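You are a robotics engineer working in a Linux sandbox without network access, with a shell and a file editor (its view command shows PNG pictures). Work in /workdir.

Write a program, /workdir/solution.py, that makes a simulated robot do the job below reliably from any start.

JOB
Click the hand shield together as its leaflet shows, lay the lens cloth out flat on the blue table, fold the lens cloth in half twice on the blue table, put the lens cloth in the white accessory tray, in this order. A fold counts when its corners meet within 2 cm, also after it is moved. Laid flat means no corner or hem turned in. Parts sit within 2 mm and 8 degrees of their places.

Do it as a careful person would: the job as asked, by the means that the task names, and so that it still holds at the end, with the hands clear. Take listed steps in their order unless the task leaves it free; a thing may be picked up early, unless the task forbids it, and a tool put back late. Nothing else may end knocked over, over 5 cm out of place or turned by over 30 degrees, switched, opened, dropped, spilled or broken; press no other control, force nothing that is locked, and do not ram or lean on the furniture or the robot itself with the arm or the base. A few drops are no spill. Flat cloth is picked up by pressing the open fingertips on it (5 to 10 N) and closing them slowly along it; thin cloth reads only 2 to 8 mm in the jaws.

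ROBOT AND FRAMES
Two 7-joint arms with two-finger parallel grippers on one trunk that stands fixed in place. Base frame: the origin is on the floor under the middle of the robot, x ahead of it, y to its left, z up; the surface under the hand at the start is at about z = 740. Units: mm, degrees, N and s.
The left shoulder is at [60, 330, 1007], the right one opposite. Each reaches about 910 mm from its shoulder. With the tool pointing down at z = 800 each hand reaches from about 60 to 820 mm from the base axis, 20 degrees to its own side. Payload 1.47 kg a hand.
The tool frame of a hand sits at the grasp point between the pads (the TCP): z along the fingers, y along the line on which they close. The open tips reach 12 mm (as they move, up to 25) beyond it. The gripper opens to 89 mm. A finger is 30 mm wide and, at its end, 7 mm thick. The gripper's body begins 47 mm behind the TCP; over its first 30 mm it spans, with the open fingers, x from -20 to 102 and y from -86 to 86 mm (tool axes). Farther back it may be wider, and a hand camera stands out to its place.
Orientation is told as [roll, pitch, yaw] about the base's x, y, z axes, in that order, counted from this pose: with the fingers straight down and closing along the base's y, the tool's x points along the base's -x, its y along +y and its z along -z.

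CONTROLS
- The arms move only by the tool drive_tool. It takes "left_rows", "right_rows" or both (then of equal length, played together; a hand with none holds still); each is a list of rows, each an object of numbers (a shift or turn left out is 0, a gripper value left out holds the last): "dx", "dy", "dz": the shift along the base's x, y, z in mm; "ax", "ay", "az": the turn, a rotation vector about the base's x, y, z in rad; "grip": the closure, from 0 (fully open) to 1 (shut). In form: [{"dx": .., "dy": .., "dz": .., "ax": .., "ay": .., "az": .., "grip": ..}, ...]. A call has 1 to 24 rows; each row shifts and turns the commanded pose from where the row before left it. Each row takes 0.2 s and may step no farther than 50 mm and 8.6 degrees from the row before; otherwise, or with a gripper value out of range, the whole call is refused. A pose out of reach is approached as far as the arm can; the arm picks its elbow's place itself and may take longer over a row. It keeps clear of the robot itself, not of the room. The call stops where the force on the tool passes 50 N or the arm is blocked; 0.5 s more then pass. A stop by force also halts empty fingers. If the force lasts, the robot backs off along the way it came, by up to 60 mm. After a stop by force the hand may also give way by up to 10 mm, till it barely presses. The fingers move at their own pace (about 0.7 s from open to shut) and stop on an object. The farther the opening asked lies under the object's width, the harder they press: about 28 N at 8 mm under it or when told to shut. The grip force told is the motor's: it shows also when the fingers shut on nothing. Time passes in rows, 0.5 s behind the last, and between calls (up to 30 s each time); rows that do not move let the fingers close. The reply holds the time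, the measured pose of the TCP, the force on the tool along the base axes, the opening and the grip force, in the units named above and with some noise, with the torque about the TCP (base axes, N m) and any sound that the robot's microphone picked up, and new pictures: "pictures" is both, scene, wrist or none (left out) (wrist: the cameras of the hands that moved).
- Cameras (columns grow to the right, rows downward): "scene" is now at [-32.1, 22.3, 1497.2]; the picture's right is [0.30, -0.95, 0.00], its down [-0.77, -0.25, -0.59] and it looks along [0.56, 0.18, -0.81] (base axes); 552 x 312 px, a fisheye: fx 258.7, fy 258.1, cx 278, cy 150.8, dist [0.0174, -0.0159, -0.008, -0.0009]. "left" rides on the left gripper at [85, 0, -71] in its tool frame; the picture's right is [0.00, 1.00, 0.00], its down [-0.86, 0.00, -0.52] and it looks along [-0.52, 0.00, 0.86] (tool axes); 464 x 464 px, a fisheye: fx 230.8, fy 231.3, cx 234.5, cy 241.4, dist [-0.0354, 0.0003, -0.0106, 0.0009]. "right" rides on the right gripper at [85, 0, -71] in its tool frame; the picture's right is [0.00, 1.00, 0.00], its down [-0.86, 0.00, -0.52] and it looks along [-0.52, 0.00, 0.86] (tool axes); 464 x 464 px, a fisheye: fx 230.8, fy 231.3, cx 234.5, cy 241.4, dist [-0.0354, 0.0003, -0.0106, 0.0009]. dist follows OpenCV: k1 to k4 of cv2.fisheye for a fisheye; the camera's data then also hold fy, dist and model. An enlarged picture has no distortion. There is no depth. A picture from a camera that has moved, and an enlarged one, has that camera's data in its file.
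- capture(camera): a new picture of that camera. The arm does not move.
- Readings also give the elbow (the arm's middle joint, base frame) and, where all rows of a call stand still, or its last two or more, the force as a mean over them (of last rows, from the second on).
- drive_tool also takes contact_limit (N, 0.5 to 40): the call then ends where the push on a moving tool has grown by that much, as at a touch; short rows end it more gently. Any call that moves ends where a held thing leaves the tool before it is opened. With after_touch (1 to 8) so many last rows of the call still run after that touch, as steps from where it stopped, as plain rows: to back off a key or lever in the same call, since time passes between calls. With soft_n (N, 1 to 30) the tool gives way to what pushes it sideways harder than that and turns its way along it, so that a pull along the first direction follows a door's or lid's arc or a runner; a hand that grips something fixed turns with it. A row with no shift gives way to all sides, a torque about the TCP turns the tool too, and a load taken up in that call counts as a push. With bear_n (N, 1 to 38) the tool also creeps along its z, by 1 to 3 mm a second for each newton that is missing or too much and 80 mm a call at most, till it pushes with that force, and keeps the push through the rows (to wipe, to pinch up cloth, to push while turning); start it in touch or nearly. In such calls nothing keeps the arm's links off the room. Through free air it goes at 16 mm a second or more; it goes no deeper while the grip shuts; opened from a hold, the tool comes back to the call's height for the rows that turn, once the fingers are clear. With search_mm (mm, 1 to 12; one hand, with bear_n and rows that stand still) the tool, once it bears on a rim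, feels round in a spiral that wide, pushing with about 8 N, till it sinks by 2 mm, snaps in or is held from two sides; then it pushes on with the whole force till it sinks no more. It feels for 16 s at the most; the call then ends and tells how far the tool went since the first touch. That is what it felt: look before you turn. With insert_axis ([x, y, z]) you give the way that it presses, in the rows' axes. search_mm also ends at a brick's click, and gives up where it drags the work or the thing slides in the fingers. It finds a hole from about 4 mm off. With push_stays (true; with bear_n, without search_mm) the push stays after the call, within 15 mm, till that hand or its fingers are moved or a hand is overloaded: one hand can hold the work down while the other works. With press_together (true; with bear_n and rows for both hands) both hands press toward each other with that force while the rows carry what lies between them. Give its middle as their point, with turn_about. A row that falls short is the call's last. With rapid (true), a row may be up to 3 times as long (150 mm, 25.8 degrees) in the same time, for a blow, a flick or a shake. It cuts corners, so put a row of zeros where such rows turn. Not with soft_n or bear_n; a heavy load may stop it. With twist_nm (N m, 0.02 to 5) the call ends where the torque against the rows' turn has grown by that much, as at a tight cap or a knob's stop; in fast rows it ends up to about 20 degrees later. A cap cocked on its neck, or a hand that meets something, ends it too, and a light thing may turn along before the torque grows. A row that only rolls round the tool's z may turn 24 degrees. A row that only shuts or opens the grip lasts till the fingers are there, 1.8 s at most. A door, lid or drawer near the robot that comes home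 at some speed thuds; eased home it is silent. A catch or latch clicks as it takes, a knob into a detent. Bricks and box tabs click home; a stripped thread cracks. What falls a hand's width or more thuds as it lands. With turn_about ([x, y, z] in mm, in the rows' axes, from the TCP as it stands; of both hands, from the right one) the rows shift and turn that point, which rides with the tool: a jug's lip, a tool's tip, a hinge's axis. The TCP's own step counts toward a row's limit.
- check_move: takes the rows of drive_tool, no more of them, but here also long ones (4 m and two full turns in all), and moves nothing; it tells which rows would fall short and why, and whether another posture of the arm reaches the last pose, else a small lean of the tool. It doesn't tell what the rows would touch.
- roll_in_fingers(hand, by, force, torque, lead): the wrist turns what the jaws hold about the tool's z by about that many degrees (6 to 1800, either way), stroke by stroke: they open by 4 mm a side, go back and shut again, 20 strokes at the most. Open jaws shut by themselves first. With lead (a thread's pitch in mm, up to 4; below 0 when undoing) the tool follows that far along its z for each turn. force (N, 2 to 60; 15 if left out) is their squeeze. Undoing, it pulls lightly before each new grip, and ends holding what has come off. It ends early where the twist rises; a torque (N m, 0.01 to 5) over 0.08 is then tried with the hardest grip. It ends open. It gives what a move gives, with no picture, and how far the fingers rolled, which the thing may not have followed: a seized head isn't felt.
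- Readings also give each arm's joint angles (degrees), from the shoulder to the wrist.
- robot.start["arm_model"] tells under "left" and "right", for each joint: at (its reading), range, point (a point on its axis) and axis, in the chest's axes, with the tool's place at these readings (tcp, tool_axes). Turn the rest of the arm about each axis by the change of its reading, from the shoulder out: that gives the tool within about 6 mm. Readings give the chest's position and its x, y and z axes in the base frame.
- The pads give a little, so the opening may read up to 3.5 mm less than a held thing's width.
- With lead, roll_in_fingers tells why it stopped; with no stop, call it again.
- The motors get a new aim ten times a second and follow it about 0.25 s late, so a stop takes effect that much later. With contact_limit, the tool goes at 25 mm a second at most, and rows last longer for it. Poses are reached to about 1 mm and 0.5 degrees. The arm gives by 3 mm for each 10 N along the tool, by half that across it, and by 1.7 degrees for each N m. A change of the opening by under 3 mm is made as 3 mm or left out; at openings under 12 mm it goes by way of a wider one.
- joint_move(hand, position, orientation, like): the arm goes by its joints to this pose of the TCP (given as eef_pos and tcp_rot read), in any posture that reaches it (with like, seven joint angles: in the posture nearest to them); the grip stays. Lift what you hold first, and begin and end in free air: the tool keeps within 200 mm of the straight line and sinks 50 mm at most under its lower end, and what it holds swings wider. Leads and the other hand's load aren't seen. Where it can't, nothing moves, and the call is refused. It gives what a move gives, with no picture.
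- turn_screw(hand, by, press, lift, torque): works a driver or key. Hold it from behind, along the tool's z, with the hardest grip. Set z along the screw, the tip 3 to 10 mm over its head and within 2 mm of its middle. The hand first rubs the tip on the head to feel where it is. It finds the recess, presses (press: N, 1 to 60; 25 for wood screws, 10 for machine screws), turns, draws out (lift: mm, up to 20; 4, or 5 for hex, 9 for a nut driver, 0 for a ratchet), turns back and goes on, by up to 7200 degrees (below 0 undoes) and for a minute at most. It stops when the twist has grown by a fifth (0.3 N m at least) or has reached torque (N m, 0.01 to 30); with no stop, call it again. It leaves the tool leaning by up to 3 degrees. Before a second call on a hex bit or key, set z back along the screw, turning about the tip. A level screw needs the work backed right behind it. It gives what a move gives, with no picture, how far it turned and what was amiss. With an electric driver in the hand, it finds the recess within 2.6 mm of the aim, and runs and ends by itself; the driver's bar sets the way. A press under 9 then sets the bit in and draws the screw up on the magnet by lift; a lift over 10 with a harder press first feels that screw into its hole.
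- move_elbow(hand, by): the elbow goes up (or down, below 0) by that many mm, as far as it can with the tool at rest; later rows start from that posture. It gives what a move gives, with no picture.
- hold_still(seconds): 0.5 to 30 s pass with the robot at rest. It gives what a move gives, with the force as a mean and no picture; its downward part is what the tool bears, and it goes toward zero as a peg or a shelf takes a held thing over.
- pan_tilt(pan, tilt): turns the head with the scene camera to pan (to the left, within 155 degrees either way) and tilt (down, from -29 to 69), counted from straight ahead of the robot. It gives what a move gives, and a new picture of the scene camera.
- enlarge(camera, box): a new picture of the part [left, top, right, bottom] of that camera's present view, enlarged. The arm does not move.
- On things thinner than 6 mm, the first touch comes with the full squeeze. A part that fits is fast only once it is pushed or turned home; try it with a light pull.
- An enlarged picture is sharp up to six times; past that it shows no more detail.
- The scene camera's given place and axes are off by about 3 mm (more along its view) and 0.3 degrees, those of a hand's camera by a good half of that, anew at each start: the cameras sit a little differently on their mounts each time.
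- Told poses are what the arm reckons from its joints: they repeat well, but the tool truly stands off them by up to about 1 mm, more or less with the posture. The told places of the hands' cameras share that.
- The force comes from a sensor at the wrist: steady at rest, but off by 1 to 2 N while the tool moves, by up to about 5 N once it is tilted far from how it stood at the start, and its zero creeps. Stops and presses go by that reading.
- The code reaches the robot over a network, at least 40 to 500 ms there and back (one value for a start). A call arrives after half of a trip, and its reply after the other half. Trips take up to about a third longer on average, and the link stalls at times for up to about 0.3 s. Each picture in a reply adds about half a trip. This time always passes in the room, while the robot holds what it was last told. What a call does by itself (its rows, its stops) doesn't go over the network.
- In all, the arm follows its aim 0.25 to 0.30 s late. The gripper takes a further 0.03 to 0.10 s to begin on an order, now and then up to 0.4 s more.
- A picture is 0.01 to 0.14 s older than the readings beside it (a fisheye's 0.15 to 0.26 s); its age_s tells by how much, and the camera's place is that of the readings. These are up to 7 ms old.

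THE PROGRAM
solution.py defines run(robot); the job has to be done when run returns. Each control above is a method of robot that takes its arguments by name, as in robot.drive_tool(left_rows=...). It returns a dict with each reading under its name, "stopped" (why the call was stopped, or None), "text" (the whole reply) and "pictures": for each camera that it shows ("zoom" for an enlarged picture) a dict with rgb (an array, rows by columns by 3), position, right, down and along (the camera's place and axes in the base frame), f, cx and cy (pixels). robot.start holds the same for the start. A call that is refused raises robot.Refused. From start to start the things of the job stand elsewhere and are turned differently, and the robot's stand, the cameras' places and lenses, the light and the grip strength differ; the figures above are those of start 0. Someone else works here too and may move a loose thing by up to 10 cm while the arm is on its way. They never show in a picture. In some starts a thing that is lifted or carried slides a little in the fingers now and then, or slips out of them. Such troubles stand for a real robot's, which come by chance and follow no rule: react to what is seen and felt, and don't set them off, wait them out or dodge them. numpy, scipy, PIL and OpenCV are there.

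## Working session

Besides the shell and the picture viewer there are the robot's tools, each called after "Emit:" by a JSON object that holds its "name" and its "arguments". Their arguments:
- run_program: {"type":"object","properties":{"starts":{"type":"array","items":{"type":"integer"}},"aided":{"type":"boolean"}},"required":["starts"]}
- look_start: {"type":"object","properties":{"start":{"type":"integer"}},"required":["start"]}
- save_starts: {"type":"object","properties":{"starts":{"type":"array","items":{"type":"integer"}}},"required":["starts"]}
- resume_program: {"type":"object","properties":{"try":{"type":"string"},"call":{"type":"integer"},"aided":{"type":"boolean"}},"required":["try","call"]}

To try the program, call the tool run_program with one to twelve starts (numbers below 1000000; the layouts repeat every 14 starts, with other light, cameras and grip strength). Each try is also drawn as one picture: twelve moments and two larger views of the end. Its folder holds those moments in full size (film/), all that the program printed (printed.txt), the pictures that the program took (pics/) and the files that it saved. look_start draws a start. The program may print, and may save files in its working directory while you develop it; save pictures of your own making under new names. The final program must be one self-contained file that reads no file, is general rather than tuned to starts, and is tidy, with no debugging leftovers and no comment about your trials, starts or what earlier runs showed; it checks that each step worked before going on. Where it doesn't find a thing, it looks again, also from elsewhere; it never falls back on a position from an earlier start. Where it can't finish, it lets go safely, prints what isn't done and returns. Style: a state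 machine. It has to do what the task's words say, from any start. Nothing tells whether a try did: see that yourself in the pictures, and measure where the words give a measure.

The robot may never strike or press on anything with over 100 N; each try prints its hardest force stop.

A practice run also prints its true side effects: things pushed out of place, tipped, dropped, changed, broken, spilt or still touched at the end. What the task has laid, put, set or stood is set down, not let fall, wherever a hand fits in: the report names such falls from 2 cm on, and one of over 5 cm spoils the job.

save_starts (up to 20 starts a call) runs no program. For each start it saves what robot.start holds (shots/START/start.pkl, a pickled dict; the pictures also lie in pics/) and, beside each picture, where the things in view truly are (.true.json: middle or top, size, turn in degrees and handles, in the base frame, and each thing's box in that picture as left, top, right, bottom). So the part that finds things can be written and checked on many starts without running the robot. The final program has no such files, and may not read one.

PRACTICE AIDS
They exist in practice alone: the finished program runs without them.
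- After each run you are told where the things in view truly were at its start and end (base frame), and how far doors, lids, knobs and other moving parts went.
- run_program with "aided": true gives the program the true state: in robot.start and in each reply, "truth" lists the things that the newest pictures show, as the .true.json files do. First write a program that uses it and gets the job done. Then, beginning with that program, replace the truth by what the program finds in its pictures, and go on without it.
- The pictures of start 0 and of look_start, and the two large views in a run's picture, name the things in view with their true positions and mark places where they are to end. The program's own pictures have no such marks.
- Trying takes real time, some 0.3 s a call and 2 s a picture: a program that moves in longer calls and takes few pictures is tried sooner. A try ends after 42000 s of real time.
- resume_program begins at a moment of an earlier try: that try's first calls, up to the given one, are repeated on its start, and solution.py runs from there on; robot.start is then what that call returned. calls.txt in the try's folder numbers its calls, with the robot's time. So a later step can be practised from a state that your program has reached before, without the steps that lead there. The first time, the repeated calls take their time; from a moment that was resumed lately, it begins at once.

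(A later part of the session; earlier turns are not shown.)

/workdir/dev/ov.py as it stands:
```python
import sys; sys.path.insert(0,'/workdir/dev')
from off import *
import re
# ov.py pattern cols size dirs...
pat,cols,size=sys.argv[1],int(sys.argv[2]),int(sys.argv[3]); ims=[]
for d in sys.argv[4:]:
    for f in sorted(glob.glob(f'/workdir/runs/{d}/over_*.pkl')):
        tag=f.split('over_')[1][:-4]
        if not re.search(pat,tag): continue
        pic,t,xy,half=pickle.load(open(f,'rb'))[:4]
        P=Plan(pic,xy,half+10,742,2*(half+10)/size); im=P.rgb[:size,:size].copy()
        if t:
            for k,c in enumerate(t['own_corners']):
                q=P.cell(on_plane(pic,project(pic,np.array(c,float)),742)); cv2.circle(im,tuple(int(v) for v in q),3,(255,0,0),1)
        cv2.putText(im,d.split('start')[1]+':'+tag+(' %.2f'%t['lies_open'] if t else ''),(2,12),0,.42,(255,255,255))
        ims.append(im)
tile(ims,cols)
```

```bash
cd /workdir; cut -c1-330 runs/020_start2/log.txt | sed 's/ J\[[-0-9,]*\]//g; s/ T\[[-0-9.,]*\]//g' | head -90; python3 dev/ov.py '.' 9 210 020_start2; cp pics/m.png pics/m1.png; cd runs/020_start2/pics; ls *.png | tr '\n' ' '
```

```text
t185.6 l [421.2,517.4,1010.7] [0.1,6.3,-179.9] F[0.2,-0.2,0.2] w0.0/19.3 r [330.0,92.9,1014.8] [-0.1,0.0,-134.9] F[-0.4,-0.1,0.1] w45.6/0.1  
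t186.4  
   cloth flat [[611, 656, 746], [320, 635, 741], [341, 341, 741], [633, 360, 741]] 747.0 1.0
flat area 1.006 [[339, 341], [316, 633], [609, 656], [632, 364]] size 294 292 corner gaps [4, 5, 0, 2] side gaps [1, 1, 1, 1]
t189.9 l [458.3,627.4,877.0] [-0.2,-11.9,-84.4] F[0.2,0.2,0.1] w0.0/19.6 r [481.4,357.3,877.8] [0.0,43.9,-84.8] F[0.3,-1.0,0.9] w45.1/0.1  
t191.9 l [458.0,627.0,770.2] [-0.1,-11.7,-84.5] F[0.3,0.4,0.6] w41.7/0.1 r [482.9,357.9,772.8] [0.2,44.0,-84.8] F[0.0,-1.0,1.0] w42.3/0.0  
t193.2 l [458.8,627.7,767.5] [0.1,-11.5,-84.5] F[-0.8,-1.3,8.7] w42.0/1.0 r [482.9,357.9,768.4] [0.0,44.2,-84.9] F[-0.4,-1.8,6.4] w42.8/0.8  
t199.0 l [460.0,628.8,768.2] [0.0,-11.7,-84.7] F[-0.7,-1.0,9.8] w3.6/4.6 r [483.2,358.4,768.6] [0.2,44.2,-85.0] F[0.0,0.1,6.0] w2.8/4.8  
t200.5 l [457.4,627.1,774.7] [-0.3,-12.0,-84.7] F[0.3,-0.4,0.0] w2.0/28.0 r [482.5,358.0,775.1] [0.0,43.9,-85.0] F[0.3,-0.5,0.8] w2.5/3.9  
GRIP right [481. 375. 750. 275.  -4.  44.] 42 -> 2.5 3.9 [0.4 0.7 7.4]
GRIP left [458. 622. 743. 275.   1. -12.] 42 -> 2.0 28.0 [-0.2 -0.3  7.3]
t205.2 l [575.5,557.7,930.6] [-9.8,2.1,-170.2] F[-1.7,-0.3,-0.2] w2.0/27.2 r [327.7,497.4,917.1] [-59.4,13.3,-177.9] F[1.9,-0.9,0.8] w1.7/27.8  
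   cloth hang1 [[587, 541, 760], [600, 554, 793], [314, 494, 792], [306, 487, 781]] 916.0 0.14
t209.7 l [598.6,359.8,778.7] [-9.8,0.8,-176.0] F[-2.3,-0.4,1.4] w2.0/27.8 r [349.8,339.0,783.0] [-15.8,1.2,-176.3] F[2.3,0.0,0.4] w1.7/28.1  
t211.9 l [598.1,354.4,847.4] [-9.8,0.8,-176.0] F[0.0,0.1,-0.4] w26.0/0.0 r [349.1,330.8,849.6] [-15.8,1.2,-176.3] F[0.1,-0.1,-0.4] w25.5/0.2  
t215.6 r [330.0,92.0,1014.6] [0.0,0.0,-135.3] F[-0.3,0.2,0.2] w25.5/0.1  
t217.6 l [421.2,517.3,1011.3] [0.1,6.3,-179.9] F[0.2,-0.3,0.0] w26.0/0.0  
t218.4  
   cloth fold1 [[590, 441, 741], [598, 476, 741], [308, 440, 742], [306, 448, 740]] 766.0 0.44
fold1 area 0.475 [[313, 311], [296, 445], [592, 484], [609, 350]] size 299 135 corner gaps [1, 3, 5, 3] side gaps [2, 6, 2, 2]
t221.8 l [461.4,336.5,878.2] [0.0,-11.7,-82.4] F[-0.2,0.4,0.4] w45.9/0.1  
t222.6  
   cloth O [[590, 441, 741], [598, 476, 741], [308, 440, 742], [306, 448, 740]] 766.0 0.44
hem [-1.2 -0.9 -0.5]
t224.7 l [446.8,451.4,818.0] [0.2,-13.7,-82.4] F[0.0,0.5,0.1] w45.9/0.0  
t226.3  
   cloth E [[590, 441, 741], [598, 476, 741], [308, 440, 742], [306, 448, 740]] 766.0 0.44
hem [-4.3 -2.1 -1.1]
   cloth  [[590, 441, 741], [598, 476, 741], [308, 440, 742], [306, 448, 740]] 766.0 0.44
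protrudes -12.734011437038136 drag 19.734011437038134
O [137.18602858  39.45390411] [455.73015493 373.0396108  748.42541032 277.48177425  -4.81779988
  36.68499427]
t229.4 r [457.1,358.4,773.1] [0.0,37.1,-82.7] F[0.2,-0.9,1.4] w45.6/0.0  
t230.6 r [457.5,357.9,769.3] [-0.1,36.9,-82.7] F[0.1,-0.9,1.1] w45.6/0.0  
t232.2 r [459.9,338.7,768.7] [0.0,37.1,-82.8] F[0.2,0.2,3.4] w45.6/0.1  
t233.1  
   cloth E2 [[589, 437, 741], [593, 468, 743], [318, 437, 742], [311, 447, 741]] 768.0 0.44
hem [-14.7 -13.7 -12.9]
t234.2 l [448.0,436.8,772.7] [0.2,-13.7,-82.4] F[0.5,0.6,0.6] w45.9/0.2  
t235.0  
   cloth E3 [[589, 437, 741], [593, 468, 743], [318, 437, 742], [311, 447, 741]] 768.0 0.44
t236.4 l [449.5,437.8,767.1] [0.0,-13.5,-82.3] F[-1.9,-0.6,10.8] w46.8/2.7 r [460.3,338.8,768.5] [-0.1,37.2,-82.8] F[-1.1,-0.9,7.0] w45.9/0.8  
t242.2 l [450.8,438.8,769.5] [0.6,-13.4,-82.6] F[-1.1,0.1,13.5] w2.8/27.9 r [459.6,339.8,770.1] [0.2,37.4,-82.6] F[-1.1,0.3,8.5] w3.9/7.4  
t243.2 l [448.1,437.4,774.9] [0.2,-13.8,-82.5] F[0.4,-0.3,2.1] w2.0/27.9 r [459.9,338.4,774.6] [0.0,36.9,-82.7] F[-0.1,0.5,0.9] w2.8/4.9  
GRIP 2.0 2.8
   cloth E lifted [[585, 410, 742], [579, 442, 741], [337, 435, 742], [320, 444, 741]] 770.0 0.37
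t246.3 l [354.4,487.2,923.6] [0.1,-13.7,-101.9] F[-0.1,-0.9,-0.1] w2.0/28.1 r [335.4,388.5,924.4] [0.0,37.1,-101.8] F[1.2,0.6,0.5] w2.8/3.7  
   cloth hang2 [[343, 412, 741], [375, 472, 770], [346, 481, 774], [355, 440, 741]] 915.0 0.12
t249.9 l [511.1,454.3,777.3] [0.0,-14.0,-101.9] F[-0.1,-1.0,0.5] w2.0/28.0 r [490.7,355.4,778.5] [-0.2,37.2,-101.8] F[0.5,1.3,0.9] w2.8/4.2  
   cloth laid2 [[402, 403, 769], [421, 470, 742], [403, 473, 741], [402, 413, 743]] 793.0 0.23
t252.2 l [513.0,461.7,846.9] [0.1,-13.9,-101.8] F[0.6,0.8,0.2] w26.0/0.0 r [487.3,338.5,843.0] [0.4,37.0,-101.6] F[0.5,-0.5,1.0] w25.5/0.0  
t255.4 r [329.8,92.0,1016.1] [0.0,0.1,-134.9] F[-0.3,0.0,0.4] w25.5/0.0  
t258.0 l [420.8,517.2,1009.7] [0.1,6.2,179.9] F[0.2,0.1,-0.5] w26.0/0.1  
t258.8  
   cloth fold2 [[397, 403, 768], [421, 470, 743], [402, 480, 741], [403, 413, 742]] 779.0 0.24
fold2 area 0.264 [[351, 340], [383, 486], [532, 454], [501, 308]] size 153 149 corner gaps [8, 16, 6, 10] side gaps [4, 14, 1, 1]
t259.8  
   cloth open2 [[397, 403, 768], [421, 470, 743], [402, 480, 741], [403, 413, 742]] 779.0 0.24
t262.7 l [392.9,825.6,879.5] [0.1,0.2,89.9] F[0.4,0.2,0.3] w26.0/0.1  
t265.0 l [392.2,825.3,777.9] [0.0,-0.1,90.0] F[0.2,0.3,-0.2] w3.9/26.2  
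t267.2 l [391.8,755.6,859.3] [0.1,0.0,94.1] F[0.0,-0.2,-0.4] w33.9/0.0  
t270.0 l [486.6,329.9,876.9] [-0.2,11.9,123.6] F[0.2,0.5,0.0] w33.9/0.0  
t271.2 l [487.4,330.6,804.3] [0.2,12.1,123.5] F[0.0,-0.1,4.5] w40.0/1.0 stopped in row 3 (left hand): the force on the tool passed its limit a stops so far: 1, the hardest at 50 N
t272.4 l [487.5,331.0,804.0] [0.3,12.1,123.6] F[-0.8,0.3,6.3] w40.3/1.7  stops so far: 1, the hardest at 50 N
t273.9 l [486.9,331.6,801.3] [0.1,11.6,123.5] F[0.1,0.2,0.2] w0.0/19.9  stops so far: 1, the hardest at 50 N
t274.9 l [486.6,331.5,813.0] [0.1,11.7,123.5] F[0.2,0.1,0.1] w0.0/20.1  stops so far: 1, the hardest at 50 N
GRIP left [489. 325. 743. 124.   7. -10.] 40 -> 0.0 20.1 [-0.1  2.2 45.6]
t275.9 l [488.1,329.6,772.4] [0.3,12.1,123.5] F[0.3,1.5,4.4] w48.4/0.8  stops so far: 1, the hardest at 50 N
t277.1 l [487.5,330.1,769.0] [0.3,12.1,123.7] F[-0.8,2.8,4.5] w48.4/1.1  stops so far: 1, the hardest at 50 N
t279.1 l [490.3,333.7,773.2] [-0.3,12.2,124.2] F[-0.3,7.3,11.7] w3.9/4.9  stops so far: 1, the hardest at 50 N
t280.1 l [486.3,329.2,779.1] [0.3,11.9,123.7] F[0.4,0.3,0.5] w3.6/3.4  stops so far: 1, the hardest at 50 N
GRIP left [489. 325. 743. 124.   7. -10.] 46 -> 3.6 3.4 [-0.4 -0.2 11.7]
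t285.5 l [412.9,746.2,1005.0] [-0.3,25.2,135.4] F[0.4,0.3,0.0] w3.6/3.6  stops so far: 1, the hardest at 50 N
t286.9 l [403.5,847.2,1006.7] [-0.2,25.1,139.0] F[0.0,0.2,0.3] w3.6/3.6  stops so far: 1, the hardest at 50 N
   cloth carried [[406, 826, 799], [423, 847, 807], [346, 859, 823], [405, 820, 796]] 992.0 0.13
t291.1 l [559.2,713.0,785.2] [-0.3,12.2,138.9] F[0.2,0.0,0.4] w3.6/3.0  stops so far: 1, the hardest at 50 N
t291.9 l [560.0,713.0,777.8] [-0.4,12.3,138.8] F[0.5,-0.5,4.1] w3.9/5.0  stops so far: 1, the hardest at 50 N
t293.5 l [559.3,712.6,774.8] [-0.3,12.2,138.9] F[0.1,0.2,-0.1] w46.5/0.0  stops so far: 1, the hardest at 50 N
t294.3 l [558.8,711.7,809.5] [-0.3,12.2,138.9] F[0.1,0.0,0.3] w46.5/0.1  stops so far: 1, the hardest at 50 N
t295.5 l [559.0,712.4,870.2] [-0.4,12.2,138.9] F[0.2,0.3,0.0] w46.5/0.0  stops so far: 1, the hardest at 50 N
t297.2 l [428.7,762.7,920.0] [-0.1,5.9,-179.7] F[0.1,0.3,0.1] w46.5/0.0  stops so far: 1, the hardest at 50 N
t298.1  stops so far: 1, the hardest at 50 N
   cloth tray [[426, 835, 751], [455, 822, 745], [430, 827, 757], [449, 791, 747]] 784.0 0.24
136_left.png 139_left.png 147_scene.png 148_zoom.png 155_left.png 158_zoom.png 161_zoom.png 167_zoom.png 170_zoom.png 175_zoom.png 176_right.png 178_zoom.png 179_left.png 180_right.png 182_zoom.png 188_left.png 190_zoom.png 207_zoom.png 215_left.png 
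```

```bash
cd /workdir; ls dev runs; wc -l dev/*.py
```

```text
dev:
base.py
chk.py
cl.py
cl2.py
cl3.py
clear.py
core.py
dbg.py
e1.py
e10.py
e11.py
e12.py
e13.py
e14.py
e15.py
e16.py
e2.py
e3.py
e4.py
e5.py
e6.py
e7.py
e8.py
e9.py
fake.py
ident.py
ids.py
lg.sh
mk.sh
mont.py
off.py
ov.py
sh2.py
shape.py
t1.py
t2.py

runs:
002_start1
003_start1
004_start0
004_start1
004_start10
006_start1
007_start1
007_start5
008_start1
008_start11
008_start12
008_start13
008_start15
008_start2
008_start4
008_start5
008_start7
008_start8
009_start0
009_start1
009_start10
009_start11
009_start2
009_start3
009_start4
009_start5
009_start6
009_start7
009_start8
009_start9
010_start6
011_start0
011_start1
011_start10
011_start11
011_start2
011_start3
011_start4
011_start5
011_start6
011_start7
011_start8
011_start9
012_start1
013_start0
013_start1
013_start10
013_start11
013_start2
013_start3
013_start4
013_start5
013_start6
013_start7
013_start8
013_start9
014_start2
015_start2
016_start2
017_start2
018_start2
019_start2
020_start2
    58 dev/base.py
    11 dev/chk.py
   120 dev/cl.py
   321 dev/cl2.py
   320 dev/cl3.py
    39 dev/clear.py
   322 dev/core.py
    27 dev/dbg.py
    18 dev/e1.py
    54 dev/e10.py
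    71 dev/e11.py
    72 dev/e12.py
    26 dev/e13.py
    46 dev/e14.py
    81 dev/e15.py
    95 dev/e16.py
    28 dev/e2.py
    26 dev/e3.py
   107 dev/e4.py
    35 dev/e5.py
    29 dev/e6.py
    30 dev/e7.py
     8 dev/e8.py
    41 dev/e9.py
    42 dev/fake.py
    10 dev/ident.py
     6 dev/ids.py
    14 dev/mont.py
    22 dev/off.py
    17 dev/ov.py
    24 dev/sh2.py
    68 dev/shape.py
    17 dev/t1.py
    12 dev/t2.py
  2217 total
```

```bash
cd /workdir; cat dev/core.py
```

```text
import math

import cv2
import numpy as np
from scipy import ndimage, optimize
from scipy.spatial.transform import Rotation

DOWN = np.diag([-1.0, 1.0, -1.0])
UP = np.array([0.0, 0.0, 1.0])
CAMERA_IN_TOOL = np.array([85.0, 0.0, -71.0])


class Trouble(Exception):
    """A step did not work."""


# ---------------------------------------------------------------- geometry

def unit(v):
    v = np.asarray(v, float)
    return v / max(np.linalg.norm(v), 1e-9)


def length(v):
    return float(np.linalg.norm(v))


def at(xy, z):
    return np.array([xy[0], xy[1], z], float)


def heading(degrees):
    return np.array([math.cos(math.radians(degrees)), math.sin(math.radians(degrees))])


def bearing(v):
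    return math.degrees(math.atan2(v[1], v[0]))


def wrap(degrees, period=360.0):
    return (degrees + period / 2) % period - period / 2


def turn(axis, degrees):
    return Rotation.from_rotvec(unit(axis) * math.radians(degrees)).as_matrix()


def rotvec(matrix):
    return Rotation.from_matrix(matrix).as_rotvec()


def tool(yaw, lean=0.0, toward=0.0):
    """Fingers down, turned by yaw, then leant so that they point toward a bearing."""
    return turn(at(heading(toward - 90), 0), lean) @ turn(UP, yaw) @ DOWN


def frame(along, closing):
    """The tool's axes from the way the fingers point and the line on which they close."""
    z = unit(along)
    y = unit(closing - z * np.dot(closing, z))
    return np.column_stack([np.cross(y, z), y, z])


def angles_of(axes):
    return [float(a) for a in Rotation.from_matrix(axes @ DOWN.T).as_euler("xyz", degrees=True)]


def grip_for(opening):
    return float(np.clip(1 - opening / 88.8, 0, 1))


# ---------------------------------------------------------------- cameras

def project(pic, points):
    d = np.asarray(points, float) - pic["position"]
    x, y, z = d @ pic["right"], d @ pic["down"], d @ pic["along"]
    if pic.get("model") == "fisheye":
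        r = np.maximum(np.hypot(x, y), 1e-9)
        t = np.arctan2(r, z)
        s = t * np.polyval(np.r_[pic["dist"][::-1], 1], t * t) / r
    else:
        s = 1 / np.maximum(z, 1e-6)
    return np.stack([pic["cx"] + pic["f"] * x * s, pic["cy"] + pic.get("fy", pic["f"]) * y * s], -1)


def rays(pic, pixels):
    pixels = np.asarray(pixels, float)
    x = (pixels[..., 0] - pic["cx"]) / pic["f"]
    y = (pixels[..., 1] - pic["cy"]) / pic.get("fy", pic["f"])
    z = np.ones_like(x)
    if pic.get("model") == "fisheye":
        r = np.maximum(np.hypot(x, y), 1e-9)
        t = r.copy()
        for _ in range(8):
            t = r / np.polyval(np.r_[pic["dist"][::-1], 1], np.minimum(t, 1.5) ** 2)
        x, y, z = x * np.sin(t) / r, y * np.sin(t) / r, np.cos(t)
    d = x[..., None] * pic["right"] + y[..., None] * pic["down"] + z[..., None] * pic["along"]
    return d / np.linalg.norm(d, axis=-1, keepdims=True)


def on_plane(pic, pixels, z):
    d = rays(pic, pixels)
    return pic["position"] + d * ((z - pic["position"][2]) / d[..., 2])[..., None]


def box_round(pic, points):
    """The part of the picture that holds these points."""
    pixels = project(pic, points)
    height, width = pic["rgb"].shape[:2]
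    low = np.clip(pixels.min(0), 0, [width - 20, height - 20])
    high = np.clip(pixels.max(0), low + 20, [width, height])
    return [int(low[0]), int(low[1]), int(high[0]), int(high[1])]


def square(centre, half, z):
    return np.array([[centre[0] + a * half, centre[1] + b * half, z] for a in (-1, 0, 1) for b in (-1, 0, 1)])


class Plan:
    """A picture redrawn on a level plane as seen from above: rows run along x, columns along y."""

    def __init__(self, pic, centre, half, z, step=1.0):
        self.pic, self.z, self.step = pic, z, step
        half = np.broadcast_to(half, 2)
        self.origin = np.asarray(centre[:2], float) - half
        i, j = np.mgrid[:int(2 * half[0] / step) + 1, :int(2 * half[1] / step) + 1]
        self.x, self.y = self.origin[0] + i * step, self.origin[1] + j * step
        pixels = project(pic, np.dstack([self.x, self.y, np.full(i.shape, z)])).astype(np.float32)
        height, width = pic["rgb"].shape[:2]
        self.seen = (pixels >= 0).all(2) & (pixels[..., 0] <= width - 1) & (pixels[..., 1] <= height - 1)
        self.rgb = cv2.remap(np.ascontiguousarray(pic["rgb"]), pixels[..., 0], pixels[..., 1], cv2.INTER_LINEAR)

    def place(self, cells):
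        """Base x, y of (column, row) cells."""
        return self.origin + np.asarray(cells, float)[..., ::-1] * self.step

    def cell(self, xy):
        return ((np.asarray(xy, float)[..., :2] - self.origin) / self.step)[..., ::-1]


# ---------------------------------------------------------------- arms

class Kinematics:
    """The arm's own model: where the tool is for given joints, and the reverse."""

    def __init__(self, model, chest, chest_axes):
        axes = np.array(chest_axes, float).T
        self.zero = np.radians(model["at"])
        self.limits = np.radians(model["range"])
        self.points = np.array(model["point"]) @ axes.T + chest
        self.axes = np.array([unit(axes @ a) for a in model["axis"]])
        self.tcp = axes @ model["tcp"] + chest
        self.tool = axes @ np.array(model["tool_axes"]).T
        self.shoulder = self.points[0]

    def forward(self, joints):
        spin, shift = np.eye(3), np.zeros(3)
        points, axes = [], []
        turns = Rotation.from_rotvec(self.axes * (joints - self.zero)[:, None]).as_matrix()
        for point, axis, step in zip(self.points, self.axes, turns):
            points.append(spin @ point + shift)
            axes.append(spin @ axis)
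            shift = shift + spin @ (point - step @ point)
            spin = spin @ step
        return spin @ self.tcp + shift, spin @ self.tool, np.array(points), np.array(axes)

    def solve(self, position, axes, seed):
        """Joints near the seed that reach the pose, or None."""
        joints = np.array(seed, float)
        for _ in range(60):
            p, r, points, joint_axes = self.forward(joints)
            error = np.r_[(position - p) / 300, rotvec(axes @ r.T)]
            if length(error) < 1e-3:
                return joints
            jacobian = np.vstack([np.cross(joint_axes, p - points).T / 300, joint_axes.T])
            step = jacobian.T @ np.linalg.solve(jacobian @ jacobian.T + 2e-3 * np.eye(6), error)
            joints = joints + step * min(1, 0.4 / max(np.abs(step).max(), 1e-9))
        return None

    def margin(self, joints):
        """Degrees left to the nearest joint limit or to the stretched elbow."""
        room = np.minimum(joints - self.limits[:, 0], self.limits[:, 1] - joints)
        return float(min(np.degrees(room).min(), np.degrees(joints[3]) - 22))

    def posture(self, position, axes):
        """Elbow-up joints for the pose, or None."""
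        reach = position - self.shoulder
        first = math.radians(bearing(reach)) * self.axes[0][2]
        best = None
        for last in (-2.0, 0.0, 2.0):
            joints = self.solve(position, axes, [first, 0.3, 0, 1.7, 0, 1.2, last])
            if joints is not None:
                joints[6] = wrap(joints[6], 2 * math.pi)
                cost = abs(joints[2]) + abs(joints[4])
                if self.margin(joints) > 0 and (best is None or cost < best[0]):
                    best = cost, joints
        return None if best is None else best[1]


class Arm:
    """One arm. It keeps track of the commanded pose, from which drive_tool's rows count."""

    def __init__(self, rig, name):
        start = rig.robot.start
        self.rig, self.name = rig, name
        self.model = Kinematics(rig.arm_model[name], np.array(start["chest position"]), start["chest axes"])
        self.sync()

    def reading(self, key):
        return self.rig.last[f"{self.name}_{key}"]

    @property
    def position(self):
        return np.array(self.reading("eef_pos"), float)

    @property
    def axes(self):
        return Rotation.from_euler("xyz", self.reading("tcp_rot"), degrees=True).as_matrix() @ DOWN

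    @property
    def joints(self):
        return np.radians(self.reading("joint angles"))

    @property
    def opening(self):
        return float(self.reading("grip_width"))

    @property
    def force(self):
        return np.array(self.reading("wrist_force"), float)

    def sync(self):
        self.aim, self.aim_axes = self.position, self.axes

    def rows(self, position=None, axes=None, opening=None, speed=240.0, count=None):
        """Rows for a straight move from the commanded pose, which is moved on to its end."""
        position = self.aim if position is None else np.asarray(position, float)
        axes = self.aim_axes if axes is None else axes
        shift, spin = position - self.aim, rotvec(axes @ self.aim_axes.T)
        count = count or max(1, math.ceil(length(shift) / (0.2 * speed)), math.ceil(length(spin) / 0.145))
        row = dict(zip(("dx", "dy", "dz", "ax", "ay", "az"), map(float, np.r_[shift, spin] / count)))
        if opening is not None:
            row["grip"] = grip_for(opening)
        self.aim, self.aim_axes = position.copy(), axes
        return [dict(row) for _ in range(count)]

    def drive(self, rows, **options):
        return self.rig.drive({self: rows}, **options)

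    def move(self, position=None, axes=None, opening=None, speed=240.0, **options):
        return self.drive(self.rows(position, axes, opening, speed), **options)

    def travel(self, position, axes):
        """Go through free air to a pose, by the joints where a straight move would wind up the wrist."""
        position = np.asarray(position, float)
        goal = self.model.posture(position, axes)
        if goal is not None and np.abs(goal - self.joints)[[2, 4]].max() < 0.8 and self.passable(position, axes):
            return self.move(position, axes)
        like = {} if goal is None else {"like": [float(a) for a in np.degrees(goal)]}
        self.rig.note(self.rig.robot.joint_move(hand=self.name, position=[float(v) for v in position],
                                                orientation=angles_of(axes), **like))
        self.aim, self.aim_axes = position.copy(), axes

    def passable(self, position, axes, joints=None, start=None):
        """The joints at the end of a straight move, if they keep off their limits on the way."""
        joints = self.joints if joints is None else joints
        first, first_axes = start or (self.aim, self.aim_axes)
        spin = rotvec(axes @ first_axes.T)
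        count = max(1, math.ceil(length(position - first) / 120), math.ceil(length(spin) / 0.5))
        for s in np.arange(1, count + 1) / count:
            joints = self.model.solve(first + s * (position - first),
                                      Rotation.from_rotvec(s * spin).as_matrix() @ first_axes, joints)
            if joints is None or self.model.margin(joints) < 6:
                return None
        return list(joints)


class Rig:
    """The robot with its two arms and its latest readings."""

    def __init__(self, robot):
        self.robot, self.last = robot, robot.start
        self.arm_model = robot.start.get("arm_model")
        self.left, self.right = Arm(self, "left"), Arm(self, "right")
        self.lenses = dict(robot.start["pictures"])

    def note(self, reply):
        self.last = {**self.last, **reply}
        return reply

    def drive(self, plan, **options):
        """Play rows for one or both arms; the reply of the last call."""
        count = max(len(rows) for rows in plan.values())
        plan = {arm: rows + [{}] * (count - len(rows)) for arm, rows in plan.items()}
        for first in range(0, count, 24):
            part = {f"{arm.name}_rows": rows[first:first + 24] for arm, rows in plan.items()}
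            reply = self.note(self.robot.drive_tool(**part, **options))
            if reply["stopped"]:
                break
        for arm in plan:
            if reply["stopped"] or "bear_n" in options or "soft_n" in options or length(arm.aim - arm.position) > 12:
                arm.sync()
        return reply

    def capture(self, camera):
        self.seen = self.robot.capture(camera=camera)
        return self.seen["pictures"][camera]

    def enlarge(self, camera, box):
        self.seen = self.robot.enlarge(camera=camera, box=box)
        return self.seen["pictures"]["zoom"]

    def lens(self, arm):
        """The data of a hand's camera where it stands now."""
        if arm.name not in self.lenses:
            self.lenses[arm.name] = self.capture(arm.name)
        r, lens = arm.axes, self.lenses[arm.name]
        return dict(lens, position=arm.position + r @ CAMERA_IN_TOOL, right=r[:, 1],
                    down=r @ [-0.856, 0, -0.517], along=r @ [-0.517, 0, 0.856])

    def close_up(self, arm, points):
        return self.enlarge(arm.name, box_round(self.lens(arm), points))
```

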